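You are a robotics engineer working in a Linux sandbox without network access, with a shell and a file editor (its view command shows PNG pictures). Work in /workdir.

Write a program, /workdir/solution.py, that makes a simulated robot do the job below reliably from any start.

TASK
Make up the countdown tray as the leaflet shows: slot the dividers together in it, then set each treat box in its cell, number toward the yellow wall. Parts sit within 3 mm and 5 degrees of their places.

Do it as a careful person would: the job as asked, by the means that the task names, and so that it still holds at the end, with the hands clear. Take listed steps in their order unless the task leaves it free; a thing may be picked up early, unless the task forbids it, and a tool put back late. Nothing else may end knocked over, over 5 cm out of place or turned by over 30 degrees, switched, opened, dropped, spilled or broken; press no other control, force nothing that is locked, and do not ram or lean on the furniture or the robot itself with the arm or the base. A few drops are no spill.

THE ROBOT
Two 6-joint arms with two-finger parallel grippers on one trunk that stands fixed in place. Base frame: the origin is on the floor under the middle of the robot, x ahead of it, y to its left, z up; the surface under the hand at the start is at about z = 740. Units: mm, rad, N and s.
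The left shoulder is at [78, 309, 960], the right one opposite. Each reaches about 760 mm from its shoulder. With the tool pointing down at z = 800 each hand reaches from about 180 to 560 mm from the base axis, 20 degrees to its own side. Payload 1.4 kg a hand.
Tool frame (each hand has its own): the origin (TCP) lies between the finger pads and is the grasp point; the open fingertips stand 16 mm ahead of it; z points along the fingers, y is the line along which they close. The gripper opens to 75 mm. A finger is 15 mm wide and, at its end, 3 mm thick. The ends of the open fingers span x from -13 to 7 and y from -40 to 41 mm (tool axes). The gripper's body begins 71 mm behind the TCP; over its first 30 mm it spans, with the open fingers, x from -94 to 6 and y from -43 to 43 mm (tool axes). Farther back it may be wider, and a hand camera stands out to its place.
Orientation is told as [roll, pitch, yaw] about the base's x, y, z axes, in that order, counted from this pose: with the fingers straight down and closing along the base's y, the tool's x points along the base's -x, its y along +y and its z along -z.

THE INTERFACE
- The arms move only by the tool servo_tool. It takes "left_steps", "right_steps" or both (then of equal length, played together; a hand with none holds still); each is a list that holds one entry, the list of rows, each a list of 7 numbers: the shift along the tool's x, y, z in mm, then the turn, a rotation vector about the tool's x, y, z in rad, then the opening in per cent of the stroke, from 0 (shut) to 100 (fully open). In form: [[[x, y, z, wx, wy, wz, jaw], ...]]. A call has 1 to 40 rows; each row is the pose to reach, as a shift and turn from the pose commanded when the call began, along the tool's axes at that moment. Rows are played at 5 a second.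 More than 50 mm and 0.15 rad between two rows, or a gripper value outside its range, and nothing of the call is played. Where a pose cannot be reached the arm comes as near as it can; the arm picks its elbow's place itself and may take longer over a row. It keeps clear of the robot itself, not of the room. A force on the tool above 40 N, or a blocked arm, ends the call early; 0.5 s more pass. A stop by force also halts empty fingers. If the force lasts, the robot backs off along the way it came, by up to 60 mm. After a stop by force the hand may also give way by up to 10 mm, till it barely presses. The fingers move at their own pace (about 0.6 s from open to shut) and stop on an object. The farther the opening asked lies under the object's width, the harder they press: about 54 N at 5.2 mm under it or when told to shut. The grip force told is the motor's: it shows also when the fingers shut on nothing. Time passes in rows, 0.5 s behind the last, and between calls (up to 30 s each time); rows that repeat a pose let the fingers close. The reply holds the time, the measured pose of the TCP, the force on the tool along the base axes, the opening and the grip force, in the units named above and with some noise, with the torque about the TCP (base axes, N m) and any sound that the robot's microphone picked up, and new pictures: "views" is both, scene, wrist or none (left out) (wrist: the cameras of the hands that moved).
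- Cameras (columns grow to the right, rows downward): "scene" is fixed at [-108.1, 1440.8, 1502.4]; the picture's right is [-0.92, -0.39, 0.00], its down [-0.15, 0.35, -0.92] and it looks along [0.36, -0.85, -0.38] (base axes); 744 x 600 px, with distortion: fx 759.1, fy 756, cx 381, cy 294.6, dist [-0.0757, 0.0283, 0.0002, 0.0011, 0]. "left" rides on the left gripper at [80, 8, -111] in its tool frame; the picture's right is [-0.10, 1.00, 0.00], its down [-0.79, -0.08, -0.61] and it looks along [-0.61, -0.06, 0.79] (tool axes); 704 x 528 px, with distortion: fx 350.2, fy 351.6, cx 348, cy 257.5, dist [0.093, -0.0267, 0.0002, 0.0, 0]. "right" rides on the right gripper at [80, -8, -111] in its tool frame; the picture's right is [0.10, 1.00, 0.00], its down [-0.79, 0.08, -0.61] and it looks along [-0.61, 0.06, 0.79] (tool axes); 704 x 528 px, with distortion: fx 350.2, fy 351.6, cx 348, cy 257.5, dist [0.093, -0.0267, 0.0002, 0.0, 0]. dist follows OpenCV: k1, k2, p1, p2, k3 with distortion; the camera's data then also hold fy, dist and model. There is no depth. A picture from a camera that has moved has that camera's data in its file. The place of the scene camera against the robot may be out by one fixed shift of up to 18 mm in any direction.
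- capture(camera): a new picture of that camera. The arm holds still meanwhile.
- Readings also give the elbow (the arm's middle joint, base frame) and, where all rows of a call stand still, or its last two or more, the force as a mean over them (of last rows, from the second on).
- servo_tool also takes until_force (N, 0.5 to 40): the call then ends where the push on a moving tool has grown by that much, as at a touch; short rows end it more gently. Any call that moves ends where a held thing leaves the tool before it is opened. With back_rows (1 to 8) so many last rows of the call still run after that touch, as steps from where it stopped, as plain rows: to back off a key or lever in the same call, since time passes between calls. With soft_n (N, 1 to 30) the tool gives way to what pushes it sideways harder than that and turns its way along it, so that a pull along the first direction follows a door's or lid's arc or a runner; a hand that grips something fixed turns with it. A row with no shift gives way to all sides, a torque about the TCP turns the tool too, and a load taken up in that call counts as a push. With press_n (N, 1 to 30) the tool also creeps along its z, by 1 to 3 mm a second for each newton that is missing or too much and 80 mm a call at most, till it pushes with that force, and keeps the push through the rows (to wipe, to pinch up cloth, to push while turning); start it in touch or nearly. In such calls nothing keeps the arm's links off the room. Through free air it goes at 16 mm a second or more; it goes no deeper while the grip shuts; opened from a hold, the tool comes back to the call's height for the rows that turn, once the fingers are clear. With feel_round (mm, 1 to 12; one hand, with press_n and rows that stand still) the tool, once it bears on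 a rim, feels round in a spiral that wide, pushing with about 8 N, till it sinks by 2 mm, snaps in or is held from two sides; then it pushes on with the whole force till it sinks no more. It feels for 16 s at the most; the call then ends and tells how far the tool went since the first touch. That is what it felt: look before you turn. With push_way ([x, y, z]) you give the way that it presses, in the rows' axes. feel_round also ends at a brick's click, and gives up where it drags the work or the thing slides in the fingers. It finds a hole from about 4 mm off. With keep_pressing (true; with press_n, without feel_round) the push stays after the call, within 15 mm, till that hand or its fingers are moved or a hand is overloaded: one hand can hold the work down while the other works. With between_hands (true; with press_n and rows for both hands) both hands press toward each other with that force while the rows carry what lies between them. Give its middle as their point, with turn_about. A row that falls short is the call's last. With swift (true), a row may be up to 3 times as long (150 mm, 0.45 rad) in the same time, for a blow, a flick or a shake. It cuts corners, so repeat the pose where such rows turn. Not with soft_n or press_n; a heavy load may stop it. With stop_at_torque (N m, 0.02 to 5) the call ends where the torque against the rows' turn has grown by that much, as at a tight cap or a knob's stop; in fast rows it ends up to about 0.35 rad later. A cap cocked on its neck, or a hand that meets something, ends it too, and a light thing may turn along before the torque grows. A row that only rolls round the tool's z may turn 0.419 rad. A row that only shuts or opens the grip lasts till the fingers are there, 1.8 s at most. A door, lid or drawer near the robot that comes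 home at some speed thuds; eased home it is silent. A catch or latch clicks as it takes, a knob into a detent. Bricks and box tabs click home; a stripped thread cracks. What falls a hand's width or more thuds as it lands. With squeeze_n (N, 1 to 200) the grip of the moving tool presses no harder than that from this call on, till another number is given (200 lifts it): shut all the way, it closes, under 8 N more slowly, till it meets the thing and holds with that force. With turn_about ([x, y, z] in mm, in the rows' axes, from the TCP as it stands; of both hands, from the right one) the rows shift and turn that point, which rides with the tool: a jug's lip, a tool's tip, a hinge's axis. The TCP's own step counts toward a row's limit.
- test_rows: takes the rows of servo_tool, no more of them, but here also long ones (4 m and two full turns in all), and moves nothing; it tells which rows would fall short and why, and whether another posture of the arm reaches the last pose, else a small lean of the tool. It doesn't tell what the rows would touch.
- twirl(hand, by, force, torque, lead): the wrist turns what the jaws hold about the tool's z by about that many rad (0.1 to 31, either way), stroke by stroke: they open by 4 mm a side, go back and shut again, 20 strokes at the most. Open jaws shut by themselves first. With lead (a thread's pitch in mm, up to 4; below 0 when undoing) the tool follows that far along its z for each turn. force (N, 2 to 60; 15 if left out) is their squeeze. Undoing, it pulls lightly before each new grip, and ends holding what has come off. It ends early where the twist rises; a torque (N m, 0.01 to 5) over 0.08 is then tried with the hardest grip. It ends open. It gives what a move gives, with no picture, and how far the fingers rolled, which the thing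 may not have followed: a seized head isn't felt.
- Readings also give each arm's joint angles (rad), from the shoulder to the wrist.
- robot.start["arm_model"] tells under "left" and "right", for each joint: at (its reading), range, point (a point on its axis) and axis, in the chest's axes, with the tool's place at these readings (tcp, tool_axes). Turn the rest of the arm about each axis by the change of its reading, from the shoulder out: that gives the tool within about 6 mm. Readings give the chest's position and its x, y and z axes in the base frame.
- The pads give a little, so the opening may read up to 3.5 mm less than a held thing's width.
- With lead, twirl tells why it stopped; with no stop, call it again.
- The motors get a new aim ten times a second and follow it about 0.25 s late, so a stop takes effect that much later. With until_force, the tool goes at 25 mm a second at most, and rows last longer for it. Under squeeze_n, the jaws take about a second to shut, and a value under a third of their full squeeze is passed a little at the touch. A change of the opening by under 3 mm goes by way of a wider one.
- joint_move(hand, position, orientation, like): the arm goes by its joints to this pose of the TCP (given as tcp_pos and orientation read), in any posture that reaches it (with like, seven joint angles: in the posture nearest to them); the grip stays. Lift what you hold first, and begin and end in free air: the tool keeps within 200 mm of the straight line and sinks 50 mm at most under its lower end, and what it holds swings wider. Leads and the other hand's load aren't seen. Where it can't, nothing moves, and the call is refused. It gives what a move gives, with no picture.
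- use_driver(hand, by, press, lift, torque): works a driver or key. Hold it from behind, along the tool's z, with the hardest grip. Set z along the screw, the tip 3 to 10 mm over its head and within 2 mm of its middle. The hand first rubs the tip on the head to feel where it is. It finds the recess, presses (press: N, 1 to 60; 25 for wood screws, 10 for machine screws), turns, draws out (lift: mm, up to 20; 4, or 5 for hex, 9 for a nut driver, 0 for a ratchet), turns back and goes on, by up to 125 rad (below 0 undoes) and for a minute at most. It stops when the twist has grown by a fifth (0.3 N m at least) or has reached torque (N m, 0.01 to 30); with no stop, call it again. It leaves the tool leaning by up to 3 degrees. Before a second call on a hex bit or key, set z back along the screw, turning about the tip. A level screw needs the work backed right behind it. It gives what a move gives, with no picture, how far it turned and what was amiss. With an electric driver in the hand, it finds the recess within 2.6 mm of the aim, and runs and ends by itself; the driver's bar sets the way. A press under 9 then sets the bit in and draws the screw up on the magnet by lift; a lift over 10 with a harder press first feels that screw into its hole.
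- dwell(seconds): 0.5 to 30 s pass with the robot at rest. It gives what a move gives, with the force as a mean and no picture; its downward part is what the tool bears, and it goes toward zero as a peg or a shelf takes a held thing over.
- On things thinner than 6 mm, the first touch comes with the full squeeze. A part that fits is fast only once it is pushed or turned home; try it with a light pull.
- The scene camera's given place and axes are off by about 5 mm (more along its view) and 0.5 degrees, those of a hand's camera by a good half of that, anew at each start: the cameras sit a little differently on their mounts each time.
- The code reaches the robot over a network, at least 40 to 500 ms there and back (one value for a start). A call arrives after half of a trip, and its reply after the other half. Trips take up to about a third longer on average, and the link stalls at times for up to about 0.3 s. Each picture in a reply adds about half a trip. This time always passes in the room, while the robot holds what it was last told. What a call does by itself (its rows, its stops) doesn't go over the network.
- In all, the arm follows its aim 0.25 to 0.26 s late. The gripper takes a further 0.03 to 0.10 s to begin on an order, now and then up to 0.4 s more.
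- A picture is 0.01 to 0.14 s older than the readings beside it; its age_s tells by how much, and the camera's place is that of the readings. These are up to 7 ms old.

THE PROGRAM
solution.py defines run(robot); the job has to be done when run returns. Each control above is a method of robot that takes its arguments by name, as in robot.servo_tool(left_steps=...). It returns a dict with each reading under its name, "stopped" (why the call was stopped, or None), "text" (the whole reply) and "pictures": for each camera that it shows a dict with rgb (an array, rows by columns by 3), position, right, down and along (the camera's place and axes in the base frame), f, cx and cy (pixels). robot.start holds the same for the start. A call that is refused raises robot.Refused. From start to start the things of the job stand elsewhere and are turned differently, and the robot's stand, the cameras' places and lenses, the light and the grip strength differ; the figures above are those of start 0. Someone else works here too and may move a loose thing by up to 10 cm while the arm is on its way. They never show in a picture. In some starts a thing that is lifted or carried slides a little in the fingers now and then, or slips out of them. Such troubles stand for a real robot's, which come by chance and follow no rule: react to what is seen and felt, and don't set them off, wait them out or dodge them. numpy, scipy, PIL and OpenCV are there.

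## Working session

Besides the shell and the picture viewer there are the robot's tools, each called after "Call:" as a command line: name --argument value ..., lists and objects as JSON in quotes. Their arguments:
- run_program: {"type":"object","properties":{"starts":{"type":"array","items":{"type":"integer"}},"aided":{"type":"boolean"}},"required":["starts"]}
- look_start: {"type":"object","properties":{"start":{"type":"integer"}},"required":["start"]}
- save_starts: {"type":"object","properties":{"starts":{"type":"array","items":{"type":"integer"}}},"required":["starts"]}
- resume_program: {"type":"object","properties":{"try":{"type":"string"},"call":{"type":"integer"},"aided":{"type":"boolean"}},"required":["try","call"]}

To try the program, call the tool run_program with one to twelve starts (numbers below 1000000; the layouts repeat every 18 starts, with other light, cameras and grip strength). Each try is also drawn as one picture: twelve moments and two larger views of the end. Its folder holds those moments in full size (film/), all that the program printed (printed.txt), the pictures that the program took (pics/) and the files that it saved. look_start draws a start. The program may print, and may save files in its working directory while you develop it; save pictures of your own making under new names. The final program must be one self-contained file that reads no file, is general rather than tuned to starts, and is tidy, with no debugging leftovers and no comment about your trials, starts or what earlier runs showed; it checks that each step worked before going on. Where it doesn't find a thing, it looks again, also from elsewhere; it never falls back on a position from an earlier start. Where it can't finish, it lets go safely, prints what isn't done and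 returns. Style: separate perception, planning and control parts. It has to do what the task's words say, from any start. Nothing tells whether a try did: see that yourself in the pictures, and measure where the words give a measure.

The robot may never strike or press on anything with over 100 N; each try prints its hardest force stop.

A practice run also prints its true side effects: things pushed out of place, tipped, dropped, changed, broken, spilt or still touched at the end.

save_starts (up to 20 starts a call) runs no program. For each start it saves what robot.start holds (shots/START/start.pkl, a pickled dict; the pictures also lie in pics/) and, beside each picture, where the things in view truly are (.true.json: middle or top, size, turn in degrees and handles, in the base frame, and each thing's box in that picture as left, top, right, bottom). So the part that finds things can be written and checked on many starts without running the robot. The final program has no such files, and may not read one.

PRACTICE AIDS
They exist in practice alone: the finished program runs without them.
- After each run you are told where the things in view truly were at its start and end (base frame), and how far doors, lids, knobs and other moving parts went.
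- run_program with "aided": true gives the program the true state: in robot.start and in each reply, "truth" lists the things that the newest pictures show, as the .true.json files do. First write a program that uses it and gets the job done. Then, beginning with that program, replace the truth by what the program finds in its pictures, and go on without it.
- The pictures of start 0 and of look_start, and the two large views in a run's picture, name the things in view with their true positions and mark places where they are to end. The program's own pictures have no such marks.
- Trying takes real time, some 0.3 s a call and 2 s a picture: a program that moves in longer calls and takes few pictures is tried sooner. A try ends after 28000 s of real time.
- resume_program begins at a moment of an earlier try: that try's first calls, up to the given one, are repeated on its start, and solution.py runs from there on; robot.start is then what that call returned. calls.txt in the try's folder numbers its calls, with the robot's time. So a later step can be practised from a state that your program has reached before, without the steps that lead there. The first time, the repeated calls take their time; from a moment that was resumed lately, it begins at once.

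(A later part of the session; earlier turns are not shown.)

```bash
cd /workdir && ls -la src dev && wc -l src/*.py && cat dev/build.sh && cat dev/devlog.py
```

```text
dev:
total 121400
drwxr-xr-x 2 agent agent      4096 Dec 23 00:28 .
drwxr-xr-x 8 agent agent      4096 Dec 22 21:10 ..
-rw-r--r-- 1 agent agent       256 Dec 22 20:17 C007.npy
-rw-r--r-- 1 agent agent       256 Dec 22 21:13 M15.npy
-rw-r--r-- 1 agent agent      3944 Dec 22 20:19 base.py
-rwxr-xr-x 1 agent agent       159 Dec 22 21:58 build.sh
-rw-r--r-- 1 agent agent      1036 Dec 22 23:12 devlog.py
-rw-r--r-- 1 agent agent      3570 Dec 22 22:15 e2.py
-rw-r--r-- 1 agent agent      1531 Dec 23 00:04 extract008.py
-rw-r--r-- 1 agent agent      5677 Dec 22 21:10 fit0.py
-rw-r--r-- 1 agent agent       366 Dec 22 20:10 kin.py
-rw-r--r-- 1 agent agent      2204 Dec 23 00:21 lib.py
-rw-r--r-- 1 agent agent      1176 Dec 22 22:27 mkviews.py
-rw-r--r-- 1 agent agent       523 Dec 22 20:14 mont.py
-rw-r--r-- 1 agent agent       570 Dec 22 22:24 pic.py
-rw-r--r-- 1 agent agent     36531 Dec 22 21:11 poses.pkl
-rw-r--r-- 1 agent agent      1239 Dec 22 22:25 replay.py
-rw-r--r-- 1 agent agent     81826 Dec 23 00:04 sol008.py
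-rw-r--r-- 1 agent agent       850 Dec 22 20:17 t1.py
-rw-r--r-- 1 agent agent       551 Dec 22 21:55 t10.py
-rw-r--r-- 1 agent agent      1259 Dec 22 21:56 t11.py
-rw-r--r-- 1 agent agent       846 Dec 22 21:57 t12.py
-rw-r--r-- 1 agent agent       656 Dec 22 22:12 t13.py
-rw-r--r-- 1 agent agent       777 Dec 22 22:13 t14.py
-rw-r--r-- 1 agent agent       906 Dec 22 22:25 t15.py
-rw-r--r-- 1 agent agent       956 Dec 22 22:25 t16.py
-rw-r--r-- 1 agent agent       470 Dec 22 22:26 t17.py
-rw-r--r-- 1 agent agent      2107 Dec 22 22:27 t18.py
-rw-r--r-- 1 agent agent      1263 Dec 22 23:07 t19.py
-rw-r--r-- 1 agent agent       502 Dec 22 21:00 t2.py
-rw-r--r-- 1 agent agent      1351 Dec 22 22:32 t20.py
-rw-r--r-- 1 agent agent      1985 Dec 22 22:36 t21.py
-rw-r--r-- 1 agent agent      1479 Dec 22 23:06 t22.py
-rw-r--r-- 1 agent agent       575 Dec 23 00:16 t23.py
-rw-r--r-- 1 agent agent       967 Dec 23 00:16 t24.py
-rw-r--r-- 1 agent agent      1324 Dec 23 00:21 t25.py
-rw-r--r-- 1 agent agent      1095 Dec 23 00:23 t26.py
-rw-r--r-- 1 agent agent      1220 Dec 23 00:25 t27.py
-rw-r--r-- 1 agent agent      1145 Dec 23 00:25 t28.py
-rw-r--r-- 1 agent agent       544 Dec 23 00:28 t29.py
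-rw-r--r-- 1 agent agent       406 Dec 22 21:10 t3.py
-rw-r--r-- 1 agent agent      1070 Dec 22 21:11 t4.py
-rw-r--r-- 1 agent agent      1870 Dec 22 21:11 t5.py
-rw-r--r-- 1 agent agent      2217 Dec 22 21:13 t6.py
-rw-r--r-- 1 agent agent      3045 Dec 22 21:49 t7.py
-rw-r--r-- 1 agent agent       729 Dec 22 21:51 t8.py
-rw-r--r-- 1 agent agent      1753 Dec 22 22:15 t9.py
-rw-r--r-- 1 agent agent 124001848 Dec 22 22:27 views.pkl
-rw-r--r-- 1 agent agent      1255 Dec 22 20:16 vis0.py

src:
total 108
drwxr-xr-x 2 agent agent  4096 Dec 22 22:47 .
drwxr-xr-x 8 agent agent  4096 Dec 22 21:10 ..
-rw-r--r-- 1 agent agent  4239 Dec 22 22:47 p1_geometry.py
-rw-r--r-- 1 agent agent  2392 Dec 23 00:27 p2_job.py
-rw-r--r-- 1 agent agent  7163 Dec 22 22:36 p3_arm.py
-rw-r--r-- 1 agent agent 15900 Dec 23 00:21 p4_see.py
-rw-r--r-- 1 agent agent 19896 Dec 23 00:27 p4_things.py
-rw-r--r-- 1 agent agent 12663 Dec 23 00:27 p5_plan.py
-rw-r--r-- 1 agent agent  8528 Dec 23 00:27 p6_control.py
-rw-r--r-- 1 agent agent 15526 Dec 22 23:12 p7_task.py
  128 src/p1_geometry.py
   40 src/p2_job.py
  130 src/p3_arm.py
  294 src/p4_see.py
  370 src/p4_things.py
  230 src/p5_plan.py
  166 src/p6_control.py
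  314 src/p7_task.py
 1672 total
#!/bin/bash
# usage: build.sh [extra dev files...]
cd /workdir; cat src/p*.py "$@" > solution.py; python -c "import ast;ast.parse(open('solution.py').read())"


# ---- DEV ONLY
import pickle as _pk, time as _time, traceback as _tb
class _Log:
    def __init__(s,r): s._r=r;s.start=r.start;s.Refused=r.Refused;s.log=[('start',{},r.start)];s.t0=_time.time()
    def now(s): return [e[2]['t'] for e in s.log if 't' in e[2]][-1]
    def __getattr__(s,n):
        def f(**k):
            r=getattr(s._r,n)(**k);s.log.append((n,k,dict(r)))
            if r.get('stopped') or 'sound' in r.get('text','') or 'heard' in r.get('text',''): print('   [call %d]'%(len(s.log)-1),r.get('stopped'),[l for l in r['text'].split('\n') if 'sound' in l or 'heard' in l])
            return r
        return f
_run=run
def run(robot):
    np.set_printoptions(precision=2,suppress=True,linewidth=200)
    global LOG
    LOG=_Log(robot)
    try: _run(LOG)
    except Exception: _tb.print_exc();print(_tb.format_exc())
    finally:
        _pk.dump(LOG.log,open('log.pkl','wb'));print('real',round(_time.time()-LOG.t0),'cpu',round(_time.process_time()),'calls',len(LOG.log),'pics',sum(e[0]=='capture' for e in LOG.log))
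```

```bash
cd /workdir && cat src/p1*.py src/p2*.py
```

```text
"""Make up the countdown tray: slot the four dividers in, then set the nine treat boxes in their cells.

The arms' readings are too coarse for the fits, so every hand picture is matched against the known
shapes (mat, tray, fingers, parts). That tells where the hand truly is and how it holds a part.
All places are in the board frame: origin on the mat under the tray's middle, x away from the
yellow wall, y toward the divider rack, z up. Units: mm, rad, N.

Parts of this file: geometry, the job, arm model, perception, planning, control, the task.
"""
import itertools
import math

import cv2
import numpy as np

# ======================================================================================
# Geometry
# ======================================================================================

EYE = np.eye(3)
DOWN = np.diag([-1.0, 1.0, -1.0])
DEG = math.pi / 180


def rotation(vector):
    return cv2.Rodrigues(np.asarray(vector, float))[0]


def rotation_vector(matrix):
    skew_part = np.array([matrix[2, 1] - matrix[1, 2], matrix[0, 2] - matrix[2, 0], matrix[1, 0] - matrix[0, 1]]) / 2
    sine, cosine = np.linalg.norm(skew_part), (np.trace(matrix) - 1) / 2
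    if sine < 1e-6:
        return skew_part if cosine > 0 else cv2.Rodrigues(np.ascontiguousarray(matrix))[0].ravel()
    return skew_part * math.atan2(sine, cosine) / sine


def frame(axes=EYE, origin=(0, 0, 0)):
    pose = np.eye(4)
    pose[:3, :3], pose[:3, 3] = axes, origin
    return pose


def shift(x=0.0, y=0.0, z=0.0):
    return frame(EYE, (x, y, z))


def turn(x=0.0, y=0.0, z=0.0):
    return frame(rotation((x, y, z)))


def inverse(pose):
    return frame(pose[:3, :3].T, -pose[:3, :3].T @ pose[:3, 3])


def apply(pose, points):
    return np.asarray(points, float) @ pose[:3, :3].T + pose[:3, 3]


def step_pose(step):
    """Pose of a six-number step: shift, then rotation vector."""
    return frame(rotation(step[3:]), step[:3])


def pose_step(pose):
    return np.r_[pose[:3, 3], rotation_vector(pose[:3, :3])]


def adjoint(pose):
    """Carries a small step from the axes of `pose` into the axes that `pose` is given in."""
    axes, (x, y, z) = pose[:3, :3], pose[:3, 3]
    cross = np.array([[0, -z, y], [z, 0, -x], [-y, x, 0]])
    return np.block([[axes, cross @ axes], [np.zeros((3, 3)), axes]])


def spread(millimetres, degrees):
    """Covariance of a pose from standard deviations, one for all axes or one for each."""
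    return np.diag(np.r_[np.broadcast_to(millimetres, 3), np.broadcast_to(degrees, 3) * DEG] ** 2)


def heading(pose):
    return math.atan2(pose[1, 0], pose[0, 0])


def flat(pose):
    """The level pose on the mat that has this pose's place and heading."""
    return shift(*pose[:2, 3]) @ turn(z=heading(pose))


def lean(pose):
    return math.acos(min(1.0, max(-1.0, pose[2, 2])))


def wrap(angle):
    return (angle + math.pi) % (2 * math.pi) - math.pi


def unit(vectors):
    return vectors / np.maximum(np.linalg.norm(vectors, axis=-1, keepdims=True), 1e-9)


def hand_pose(position, yaw, pitch):
    """Tool pose with its camera looking along `yaw` and the fingers tipped that way by `pitch`."""
    return frame(rotation((0, 0, yaw)) @ rotation((0, -pitch, 0)) @ DOWN, position)


def corners(low, high):
    return np.array(list(itertools.product(*zip(low, high))), float)


def points_along(start, end, spacing, margin=0.0):
    """Evenly spaced points on a line, and its direction at each."""
    start, end = np.asarray(start, float), np.asarray(end, float)
    length = np.linalg.norm(end - start)
    count = max(1, int((length - 2 * margin) / spacing))
    way = (end - start) / length
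    distances = margin + (np.arange(count) + 0.5) * (length - 2 * margin) / count
    return start + distances[:, None] * way, np.tile(way, (count, 1))


def ray_hits_block(eye, points, low, high):
    """Which sight lines from `eye` to `points` pass through the block between `low` and `high`."""
    rays = points - eye
    rays = np.where(np.abs(rays) < 1e-9, 1e-9, rays)
    first, second = (np.asarray(low) - eye) / rays, (np.asarray(high) - eye) / rays
    enter, leave = np.minimum(first, second).max(1), np.maximum(first, second).min(1)
    return (enter < leave) & (leave > 0) & (enter < 1)


# ======================================================================================
# The job: shapes and colours of the things, and the leaflet's steps
# ======================================================================================

MAT_HEIGHT = 746.0                                   # of the mat's top, in the robot's base frame
TABLE = -6.0
MAT = ((-115.0, -450.0, TABLE), (185.0, 350.0, 0.0))
GRID_PITCH = 10.0
RACK = (125.0, 167.0, 209.0, 251.0)                  # y of the places in the mat's divider rack

# Each thing's own frame has its origin in the middle of its underside; a box's number lies toward -x.
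TRAY = ((-84.5, -84.5, 0.0), (84.5, 84.5, 32.0))
LINER = ((-78.0, -78.0, 4.0), (78.0, 78.0, 31.0))                  # the room inside the tray
TRAY_FLOOR = 4.0
RIM = TRAY[1][2] - TRAY_FLOOR                        # height of the tray's rim over a seated part's underside
CELL_PITCH = 53.0
DIVIDER = ((-80.5, -1.5, 0.0), (80.5, 1.5, 28.0))
DIVIDER_BEVEL = 1.6                                  # of its lower corners
BOX = ((-23.5, -23.5, 0.0), (23.5, 23.5, 42.5))
KNOB_X, KNOB_RADIUS, KNOB_TOP = 11.5, 7.0, 57.5


def cell(row, column):
    return shift(row * CELL_PITCH, column * CELL_PITCH, TRAY_FLOOR)


DIVIDER_STEPS = [("black", cell(0.5, 0) @ turn(z=90 * DEG)), ("black", cell(-0.5, 0) @ turn(z=90 * DEG)),
                 ("purple", cell(0, -0.5)), ("purple", cell(0, 0.5))]
BOX_STEPS = {"green": cell(1, -1), "white": cell(1, 0), "orange": cell(1, 1),
             "red": cell(0, -1), "yellow": cell(0, 0), "purple": cell(0, 1),
             "black": cell(-1, -1), "pink": cell(-1, 0), "teal": cell(-1, 1)}

# Shares of red and green in per cent, and the range of lightness, all counted from the grey of the mat.
COLOURS = [("black", 36.3, 31.5, 0.08, 0.45), ("purple", 35.4, 21.4, 0.2, 0.9), ("green", 35.8, 45.6, 0.25, 1.0),
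           ("orange", 57.0, 30.0, 0.35, 1.1), ("orange", 52.5, 30.5, 0.7, 1.1), ("red", 61.0, 20.0, 0.25, 0.85),
           ("pink", 41.5, 28.6, 0.45, 1.1), ("pink", 39.6, 29.3, 1.0, 1.5), ("teal", 20.0, 39.7, 0.25, 0.95),
           ("white", 35.8, 33.1, 0.8, 1.5), ("white", 34.0, 33.2, 1.35, 2.0),
           ("yellow", 46.5, 38.2, 0.45, 1.3), ("yellow", 43.5, 38.2, 0.8, 1.5), ("yellow", 40.6, 38.2, 1.0, 1.7),
           ("wood", 41.8, 33.9, 0.5, 1.5), ("wood", 46.0, 33.0, 0.25, 0.8), ("grey", 33.3, 33.3, 0.4, 1.15)]
```

```bash
cd /workdir && cat src/p3*.py src/p4_see.py
```

```text
# ======================================================================================
# Arm model: kinematics, and the readings' errors as learnt from the pictures
# ======================================================================================

SIDE = {"left": 1, "right": -1}
UPPER_ARM, FOREARM, FOREARM_BEND = 264.0, math.hypot(60, 245), math.atan2(60, 245)
SHOULDER_OFFSET, WRIST_LINK, HAND_LENGTH, HAND_OFFSET = 20.0, 74.0, 166.3, 44.0
JOINT_LOW = np.array([-2.583, -1.536, FOREARM_BEND, -1.536, 0.035, -2.059])
JOINT_HIGH = np.array([3.019, 2.059, 3.054, 1.536, 3.107, 2.059])
BACKLASH = 0.0025                                    # play of the first joint, to either side


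def arm_root(hand):
    return shift(60.0, 300.0 * SIDE[hand], 960.0)


def forward(hand, joints):
    """Tool pose in the frame of the arm's root."""
    side = SIDE[hand]
    upper, fore, wrist = joints[1], joints[1] + joints[2] - FOREARM_BEND, joints[1] + joints[2] + joints[3]
    link, across = np.array([math.sin(wrist), 0, math.cos(wrist)]), np.array([math.cos(wrist), 0, -math.sin(wrist)])
    centre = WRIST_LINK * link + [SHOULDER_OFFSET + UPPER_ARM * math.sin(upper) + FOREARM * math.sin(fore), 0,
                                  UPPER_ARM * math.cos(upper) + FOREARM * math.cos(fore)]
    z = math.sin(joints[4]) * link + [0, -side * math.cos(joints[4]), 0]
    axes = rotation(-side * joints[5] * z) @ np.array([across, np.cross(z, across), z]).T
    return turn(z=-side * joints[0]) @ frame(axes, centre + HAND_LENGTH * z + HAND_OFFSET * axes[:, 0])


def backward(hand, pose):
    """Joint angles for a tool pose in the frame of the arm's root; the elbow is straight if it is too far."""
    side = SIDE[hand]
    centre = pose[:3, 3] - HAND_LENGTH * pose[:3, 2] - HAND_OFFSET * pose[:3, 0]
    azimuth = math.atan2(centre[1], centre[0])
    x, _, z = (rotation((0, 0, -azimuth)) @ pose[:3, :3]).T
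    wrist = math.atan2(z[0], z[2]) % (2 * math.pi)
    out = math.hypot(centre[0], centre[1]) - WRIST_LINK * math.sin(wrist) - SHOULDER_OFFSET
    up = centre[2] - WRIST_LINK * math.cos(wrist)
    cosine = min(1.0, max(-1.0, (out ** 2 + up ** 2 - UPPER_ARM ** 2 - FOREARM ** 2) / (2 * UPPER_ARM * FOREARM)))
    bend = math.acos(cosine)
    upper = math.atan2(out, up) - math.atan2(FOREARM * math.sin(bend), UPPER_ARM + FOREARM * cosine)
    across = np.array([math.cos(wrist), 0, -math.sin(wrist)])
    roll = -side * math.atan2(np.cross(across, x) @ z, across @ x)
    elbow = bend + FOREARM_BEND
    return np.array([-side * azimuth, upper, elbow, wrist - upper - elbow, math.acos(min(1.0, max(-1.0, -side * z[1]))), roll])


def within_range(joints):
    return np.clip(joints, JOINT_LOW + [0.01, 0.01, 0.12, 0.01, 0.01, 0.01], JOINT_HIGH - 0.01)


def joint_margin(joints):
    """How far the nearest joint is from the end of its range; a straight elbow counts as one."""
    margins = np.minimum(joints - JOINT_LOW, JOINT_HIGH - joints)
    margins[2] -= 0.25
    return float(margins.min())


def gravity_levers(hand, joints):
    """Rough share of the arm's weight that each of the joints 2 to 5 bears."""
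    hand_mass = apply(forward(hand, np.r_[0.0, joints[1:]]), (-HAND_OFFSET, 0, -110))
    elbow = SHOULDER_OFFSET + UPPER_ARM * math.sin(joints[1])
    wrist = elbow + FOREARM * math.sin(joints[1] + joints[2] - FOREARM_BEND)
    return np.array([(hand_mass[0] + 0.7 * elbow) / 700, (hand_mass[0] - elbow) / 250,
                     (hand_mass[0] - wrist) / 100, -SIDE[hand] * hand_mass[1] / 50])


class ArmModel:
    """Kalman filter that learns where a hand truly is in the board frame, given the joints' readings."""

    ROOT, OFFSETS, SAG, MOUNT, PLAY, LOCAL = slice(0, 6), slice(6, 11), slice(11, 15), slice(15, 21), 21, slice(22, 28)
    LOCAL_SPREAD = spread(0.5, 0.1)

    def __init__(self, hand, mount):
        self.hand, self.mount = hand, mount
        self.root = shift(z=-MAT_HEIGHT) @ arm_root(hand)
        self.state = np.zeros(28)
        self.state[4], self.state[self.SAG] = -1.2 * DEG, np.array([0.65, 0.2, 0.45, 0.5]) * DEG
        deviations = np.r_[30, 30, 4, np.array([0.5, 0.6, 3]) * DEG, np.array([1, 1.5, 2, 2.5, 2.5]) * DEG,
                           np.full(4, 0.3 * DEG), np.full(3, 1.0), np.full(3, 0.3 * DEG), BACKLASH]
        self.covariance = np.diag(np.r_[deviations ** 2, np.diag(self.LOCAL_SPREAD)])

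    def tool(self, joints, state=None):
        state = self.state if state is None else state
        true = joints + np.r_[state[self.PLAY], state[self.OFFSETS]] + np.r_[0, state[self.SAG] * gravity_levers(self.hand, joints), 0]
        return (self.root @ step_pose(state[self.ROOT]) @ forward(self.hand, true)
                @ step_pose(state[self.MOUNT]) @ step_pose(state[self.LOCAL]))

    def joints_for(self, pose, rounds=3):
        """Readings at which the tool truly has this pose; fewer rounds give a rougher answer."""
        to_root = inverse(self.root @ step_pose(self.state[self.ROOT]))
        wanted = backward(self.hand, to_root @ pose)
        joints = wanted - np.r_[0, self.state[self.OFFSETS]]
        for _ in range(rounds):
            joints = joints + wanted - backward(self.hand, to_root @ self.tool(joints))
        return joints

    def _sensitivity(self, joints, state):
        back = inverse(self.tool(joints, state))
        return np.stack([pose_step(back @ self.tool(joints, state + 1e-4 * way)) / 1e-4 for way in np.eye(len(state))], 1)

    def camera(self, joints):
        """Expected camera pose, and its covariance in the camera's axes."""
        change = adjoint(inverse(self.mount)) @ self._sensitivity(joints, self.state)
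        return self.tool(joints) @ self.mount, change @ self.covariance @ change.T

    def moved(self, before, after, centred):
        """Let the short-lived errors fade over a move; `centred` if it ended with a dither."""
        keep = math.exp(-np.abs(after - before).max() / 0.25 - 0.05)
        scale = np.ones(len(self.state))
        scale[self.PLAY], scale[self.LOCAL] = 0.0, keep
        play = 0.0 if centred else np.clip(self.state[self.PLAY] - (after[0] - before[0]), -BACKLASH, BACKLASH)
        self.state *= scale
        self.state[self.PLAY] = play
        self.covariance *= np.outer(scale, scale)
        self.covariance[self.PLAY, self.PLAY] = (0.7 * BACKLASH) ** 2
        self.covariance[self.LOCAL, self.LOCAL] += (1 - keep ** 2) * self.LOCAL_SPREAD

    def observe(self, joints, camera, covariance):
        """Take in a measured camera pose with its covariance in the camera's axes."""
        measured = camera @ inverse(self.mount)
        noise = adjoint(self.mount) @ covariance @ adjoint(self.mount).T + spread(0.1, 0.03)
        state = self.state
        for _ in range(2):
            change = self._sensitivity(joints, state)
            gain = self.covariance @ change.T @ np.linalg.inv(change @ self.covariance @ change.T + noise)
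            surprise = pose_step(inverse(self.tool(joints, state)) @ measured) + change @ (state - self.state)
            state = self.state + gain @ surprise
        self.state, self.covariance = state, self.covariance - gain @ change @ self.covariance


# ======================================================================================
# Perception: matching known shapes to a picture
# ======================================================================================

class View:
    """One picture of a hand camera. `camera` is its pose in the board frame, once that is known."""

    def __init__(self, picture):
        self.rgb = picture["rgb"].astype(np.float32)
        self.size = np.array(self.rgb.shape[1::-1])
        self.focal = np.array([picture["f"], picture.get("fy", picture["f"])])
        self.centre = np.array([picture["cx"], picture["cy"]])
        self.distortion = np.array(picture.get("dist", np.zeros(5)), float)
        self.level = float(np.percentile(self.rgb[::4, ::4].sum(-1), 70))
        self.hidden = np.zeros(self.rgb.shape[:2], np.uint8)       # pixels that the hand covers
        self.camera = self.palette = self.labels = None
        self.on_board = False

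    def project(self, points):
        """Pixels of points given in the camera's frame."""
        plane = points[..., :2] / np.maximum(points[..., 2:], 1e-3)
        square = np.minimum((plane ** 2).sum(-1, keepdims=True), 3.0)
        k1, k2, p1, p2, k3 = self.distortion
        skew = 2 * plane * (plane @ [p2, p1])[..., None] + square * [p2, p1]
        return (plane * (1 + square * (k1 + square * (k2 + square * k3))) + skew) * self.focal + self.centre

    def rays(self, pixels):
        """Sight lines, in the camera's frame, of these pixels."""
        matrix = np.array([[self.focal[0], 0, self.centre[0]], [0, self.focal[1], self.centre[1]], [0, 0, 1]])
        plane = cv2.undistortPoints(np.asarray(pixels, float).reshape(-1, 1, 2), matrix, self.distortion).reshape(-1, 2)
        return np.c_[plane, np.ones(len(plane))]

    def inside(self, pixels, margin=2):
        """Which pixels lie in the picture and beside the hand."""
        nearest = np.clip(np.round(pixels), 0, self.size - 1).astype(int)
        return ((pixels >= margin) & (pixels <= self.size - 1 - margin)).all(-1) & (self.hidden[nearest[..., 1], nearest[..., 0]] == 0)

    def shows(self, points, margin=2):
        return (points[..., 2] > 20) & self.inside(self.project(points), margin)

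    def sample(self, pixels, image=None):
        if not pixels.size:
            return np.zeros(pixels.shape[:-1] + (3,))
        places = pixels.reshape(len(pixels), -1, 2).astype(np.float32)
        values = cv2.remap(self.rgb if image is None else image, places, None, cv2.INTER_LINEAR, borderMode=cv2.BORDER_REPLICATE)
        return values.reshape(*pixels.shape[:-1], -1)


class Profiles:
    """Colours across a shape's edges. `pose` takes the shape's points into the camera's frame."""

    def __init__(self, view, pose, points, ways, reach):
        shown = view.shows(apply(pose, points), 4)
        self.view, self.points, self.ways, self.reach = view, points[shown], ways[shown], reach
        self.pixels = view.project(apply(pose, self.points))
        along = unit(view.project(apply(pose, self.points + 0.1 * self.ways)) - self.pixels)
        self.normals = along[:, ::-1] * [1, -1]
        across, beside = np.arange(-reach - 3, reach + 4), np.array([-1.5, 0, 1.5])
        places = (self.pixels[:, None, None] + across[:, None, None] * self.normals[:, None, None]
                  + beside[:, None] * along[:, None, None])
        self.colours = view.sample(places).mean(2)
        self.light = self.colours.sum(-1)
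        self.warmth = (self.colours[..., 0] - self.colours[..., 2]) / (self.light + 10)

    def at(self, values, offset):
        """A profile's values `offset` pixels along the normal from each place that is searched."""
        return values[:, 3 + offset:values.shape[1] - 3 + offset]

    def slope(self, values):
        return self.at(values, 1) - self.at(values, -1) + 0.4 * (self.at(values, 2) - self.at(values, -2))

    def matches(self, strength, allowed, least, weight=1.0):
        """The strongest allowed peak of each profile, as rows of point, normal, pixel and weight."""
        peaks = (strength[:, 1:-1] >= strength[:, :-2]) & (strength[:, 1:-1] >= strength[:, 2:]) & allowed[:, 1:-1]
        nearness = 1 - 0.3 * (np.arange(1 - self.reach, self.reach) / self.reach) ** 2
        rows, best = np.arange(len(strength)), (strength[:, 1:-1] * peaks * nearness).argmax(1) + 1
        before, top, after = (strength[rows, best + step] for step in (-1, 0, 1))
        offset = best - self.reach + np.clip((before - after) / np.minimum(2 * (before - 2 * top + after), -1e-6), -0.5, 0.5)
        pixels = self.pixels + self.normals * offset[:, None]
        found = peaks[rows, best - 1] & (top > least) & self.view.inside(pixels, 4)
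        return np.c_[self.points, self.normals, pixels, np.broadcast_to(weight, len(rows))][found]


class Fit:
    """Pose of a shape in the camera's frame, fitted to its edges, starting from an expected pose.

    `find_edges(pose, reach)` gives the matches within `reach` pixels. Covariances are in the shape's axes.
    """

    def __init__(self, view, expected, covariance, find_edges, reaches, start=None):
        self.view, self.pose = view, expected if start is None else start
        prior = np.linalg.inv(covariance)
        for reach in reaches:
            self.matches = find_edges(self.pose, reach)
            scale = max(reach / 3, 0.7)
            for _ in range(3):
                self.errors, change = self._linearise()
                weights = self.matches[:, 7] / (1 + (self.errors / scale) ** 2) ** 2 / scale ** 2
                self.information = (change * weights[:, None]).T @ change
                pull = change.T @ (weights * self.errors) - prior @ pose_step(inverse(expected) @ self.pose)
                self.pose = self.pose @ step_pose(np.linalg.solve(self.information + prior, pull))
        self.covariance = np.linalg.inv(self.information + prior)
        self.inliers = int((np.abs(self.errors) < 0.8).sum())
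        self.share = self.inliers / max(len(self.errors), 1)

    def _linearise(self):
        points, normals, found = self.matches[:, :3], self.matches[:, 3:5], self.matches[:, 5:7]
        seen = apply(self.pose, points)
        pixels = self.view.project(seen)
        slopes = np.stack([((self.view.project(seen + 0.01 * axis) - pixels) * normals).sum(1) / 0.01
                           for axis in self.pose[:3, :3].T], 1)
        return ((found - pixels) * normals).sum(1), np.hstack([slopes, np.cross(points, slopes)])


def reaches_from(pixels):
    """Search widths that narrow down from this many pixels."""
    reaches = [int(min(max(pixels, 4), 45))]
    while reaches[-1] > 4:
        reaches.append(max(4, int(reaches[-1] * 0.6)))
    return reaches + [3, 3, 2]


def block_edges(eye, block, spacing, faces_seen=1, margin=1.5):
    """Points on those edges of a block that bound one face seen from `eye` (its outline) or two (its creases).

    On the outline the profiles' normals point into the block.
    """
    bounds = np.array(block, float)
    seen = np.array([eye < bounds[0], eye > bounds[1]])
    points, ways = [np.zeros((0, 3))], [np.zeros((0, 3))]
    for axis, end_a, end_b in itertools.product(range(3), (0, 1), (0, 1)):
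        a, b = (axis + 1) % 3, (axis + 2) % 3
        if int(seen[end_a, a]) + int(seen[end_b, b]) == faces_seen:
            line = bounds.copy()
            line[:, a], line[:, b] = bounds[end_a, a], bounds[end_b, b]
            if np.cross(line[1] - line[0], line[0] - eye) @ (bounds.mean(0) - line[0]) < 0:
                line = line[::-1]
            along, way = points_along(*line, spacing, min(margin, 0.3 * np.ptp(line[:, axis])))
            points.append(along)
            ways.append(way)
    return np.vstack(points), np.vstack(ways)


def join(lines):
    points, ways = zip(*lines)
    return np.vstack(points), np.vstack(ways)


# ---- The board: mat outline, tray outline and the mat's grid --------------------------

def _board_lines():
    (x0, y0, _), (x1, y1, _) = MAT
    ring = [(x0, y0, 0), (x0, y1, 0), (x1, y1, 0), (x1, y0, 0), (x0, y0, 0)]
    x0, y0, x1, y1 = x0 + GRID_PITCH, y0 + GRID_PITCH, x1 - GRID_PITCH, y1 - GRID_PITCH
    grid = ([points_along((x, y0, 0), (x, y1, 0), GRID_PITCH) for x in np.arange(x0, x1 + 1, GRID_PITCH)]
            + [points_along((x0, y, 0), (x1, y, 0), GRID_PITCH) for y in np.arange(y0, y1 + 1, GRID_PITCH)])
    return join([points_along(a, b, 8, 3) for a, b in zip(ring, ring[1:])]), join(grid)


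MAT_OUTLINE, MAT_GRID = _board_lines()
MAT_WARMTH = 0.075                                   # the grey mat stays below this, wood and card lie above


def mat_border_matches(view, pose, points, ways, reach):
    """Edges with the grey mat on one side and wood or card on the other."""
    across = Profiles(view, pose, points, ways, reach)
    on_mat = (across.at(across.warmth, -3) < MAT_WARMTH) & (across.at(across.light, -3) > 0.45 * view.level)
    on_wood = np.maximum(across.at(across.warmth, 2), across.at(across.warmth, 3)) > MAT_WARMTH + 0.015
    return across.matches(across.slope(across.colours[..., 0] - across.colours[..., 2]), on_mat & on_wood, 18, 0.2)


def grid_matches(view, pose, points, ways, reach):
    """Thin bright lines on the mat, where they lie far enough apart in the picture."""
    across = Profiles(view, pose, points, ways, reach)
    neighbours = view.project(apply(pose, across.points + GRID_PITCH * across.ways[:, [1, 0, 2]]))
    light, at = across.light, across.at
    ridge = 2 * at(light, 0) + at(light, 1) + at(light, -1) - 2 * at(light, 2) - 2 * at(light, -2)
    plain = ((np.abs(((neighbours - across.pixels) * across.normals).sum(1)) > max(6, 2.1 * reach))
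             & (light.min(1) > 0.45 * view.level) & (np.ptp(across.colours, axis=2) < 1.2 * MAT_WARMTH * light).all(1))
    even = np.abs(at(light, 3) - at(light, -3)) < 0.5 * ridge
    return across.matches(ridge / (at(light, 0) + 1), even & plain[:, None], 0.035, 0.2)


def fit_board(view, camera, covariance, tray=None):
    """Fit the mat, starting from an expected camera pose with its covariance in the camera's axes.

    Where the tray's pose is not known yet, the tray stands at the origin and is fitted along.
    """
    to_tray = np.eye(4) if tray is None else inverse(tray)

    def find_edges(pose, reach):
        eye = inverse(pose)[:3, 3]

        def unhidden(points, ways):
            free = ~ray_hits_block(apply(to_tray, eye), apply(to_tray, points), (-88, -88, -1), (88, 88, 34))
            return points[free], ways[free]

        borders = [unhidden(*MAT_OUTLINE)] + ([block_edges(eye, TRAY, 4)] if tray is None else [])
        found = [mat_border_matches(view, pose, *join(borders), reach)]
        if reach <= (3 if tray is None else 10):
            found.append(grid_matches(view, pose, *unhidden(*MAT_GRID), reach))
        return np.vstack(found)

    deviations = np.sqrt(np.diag(covariance))
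    pixels = 3.5 * view.focal[0] * (deviations[:3].max() / max(camera[2, 3], 100) + deviations[3:].max())
    return Fit(view, inverse(camera), adjoint(camera) @ (4 * covariance) @ adjoint(camera).T, find_edges, reaches_from(pixels))


def board_fit_is_good(fit):
    return fit.inliers >= 100 and fit.share >= 0.7


def guess_board(view, camera):
    """Likely poses of the board in the frame of `camera`, best first: the mat and tray seen as from above."""
    cell, low, high = 8.0, np.array([100.0, -900.0]), np.array([1000.0, 900.0])
    x, y = np.meshgrid(np.arange(low[0], high[0], cell), np.arange(low[1], high[1], cell), indexing="ij")
    seen = apply(inverse(camera), np.stack([x, y, np.full(x.shape, 5.0)], -1))
    colours = view.sample(view.project(seen), cv2.blur(view.rgb, (5, 5)))
    light = colours.sum(-1)
    grey = (np.ptp(colours, axis=-1) < MAT_WARMTH * light) & (light > 0.65 * view.level)
    wood = (colours[..., 0] - colours[..., 2] > (MAT_WARMTH + 0.015) * light) & (light > 0.5 * view.level)
    evidence = ((grey * 1.0 - wood) * view.shows(seen)).astype(np.float32)
    dx, dy = np.meshgrid(np.arange(-45, 46) * cell, np.arange(-68, 69) * cell, indexing="ij")
    guesses = []
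    for yaw in np.arange(-30, 31, 5) * DEG:
        local = np.stack([dx, dy], -1) @ rotation((0, 0, yaw))[:2, :2]

        def within(block, margin):
            return ((local > np.array(block[0][:2]) - margin) & (local < np.array(block[1][:2]) + margin)).all(-1)

        template = 2.0 * within(MAT, 0) - within(MAT, 40) - 4.0 * within(TRAY, 0)
        score = cv2.filter2D(evidence, -1, template.astype(np.float32), borderType=cv2.BORDER_CONSTANT)
        best = np.unravel_index(score.argmax(), score.shape)
        guesses.append((float(score.max()), shift(x[best], y[best]) @ turn(z=yaw)))
    return [pose for _, pose in sorted(guesses, key=lambda guess: -guess[0])[:3]]


def find_board(view, camera):
    """Fit of the mat with the tray on it, anywhere in a picture; None if they do not show."""
    fits = [fit_board(view, inverse(guess) @ camera, spread(8, 2)) for guess in guess_board(view, camera)]
    fit = max(fits, key=lambda fit: fit.inliers)
    on_tray = (np.abs(fit.errors) < 0.8) & (fit.matches[:, 2] > 1)
    return fit if board_fit_is_good(fit) and on_tray.sum() >= 35 else None


# ---- The hand itself --------------------------------------------------------------------

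FINGER_FACE, FINGER_TIP = 7.5, 11.7                  # x and z of the finger's corner that the camera sees
FINGER_BACKS = ((2.0, 6.0, 8.3, 21.3), (2.6, 6.5, 8.8, 21.7))      # thickness of either finger ...
FINGER_LEVELS = (8.7, -13.3, -19.3, -50.3)                         # ... at these z
FINGER_SECTIONS = ((12.2, -8, 2.6), (-16, -20, 7), (-54, -55, 23.5), (-71, -90, 23.5))    # z, least x and thickness


def finger_lines(hand, gap):
    """Points on the outline of the fingers' backs and tips, with normals that point off the fingers."""
    backs, tips = [], []
    for way, thickness in zip((-SIDE[hand], SIDE[hand]), FINGER_BACKS):
        knots = [(FINGER_FACE, way * (gap / 2 + y), z) for y, z in zip(thickness, FINGER_LEVELS)][::way]
        backs += [points_along(*knots[:2], 2), points_along(*knots[2:], 2)]
        middle = way * (gap / 2 + 1.1)
        tips.append(points_along((FINGER_FACE, middle - 0.5, FINGER_TIP), (FINGER_FACE, middle + 0.5, FINGER_TIP), 0.24))
    return join(backs), join(tips)


def fit_fingers(view, hand, gap, mount, covariance):
    """Fit the open fingers: this gives the camera's true place on the hand."""
    backs, tips = finger_lines(hand, gap)

    def find_edges(pose, reach):
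        found = []
        for (points, ways), weight in ((backs, 0.3), (tips, 1.0))[:1 if reach > 12 else 2]:
            across = Profiles(view, pose, points, ways, reach)
            dark = (across.at(across.light, -3) < 0.75 * view.level) & (np.abs(across.at(across.warmth, -3)) < 0.13)
            found.append(across.matches(across.slope(across.light), dark, 80, weight))
        return np.vstack(found)

    return Fit(view, inverse(mount), covariance, find_edges, (30, 20, 13, 12, 10, 5, 3, 2, 2))


def hand_mask(view, hand, gap, mount, margin):
    """Pixels that the hand covers, with `margin` pixels to spare."""
    mask = np.zeros(view.rgb.shape[:2], np.uint8)
    solids = [corners((-94, -43, -125), (8, 43, -71))]
    for way in (-1, 1):
        rings = [corners((far, way * gap / 2, z), (FINGER_FACE, way * (gap / 2 + thickness), z)) for z, far, thickness in FINGER_SECTIONS]
        solids += [np.vstack(pair) for pair in zip(rings, rings[1:])]
    slider = SIDE[hand] * (gap / 2 + 23.5)
    solids.append(corners((-20, slider, -77), (8, slider - SIDE[hand] * 58, -66)))
    for solid in solids:
        pixels = view.project(apply(inverse(mount), solid))
        cv2.fillConvexPoly(mask, cv2.convexHull(np.round(pixels).astype(np.int32)), 1)
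    return cv2.dilate(mask, np.ones((2 * margin + 1, 2 * margin + 1), np.uint8))
```

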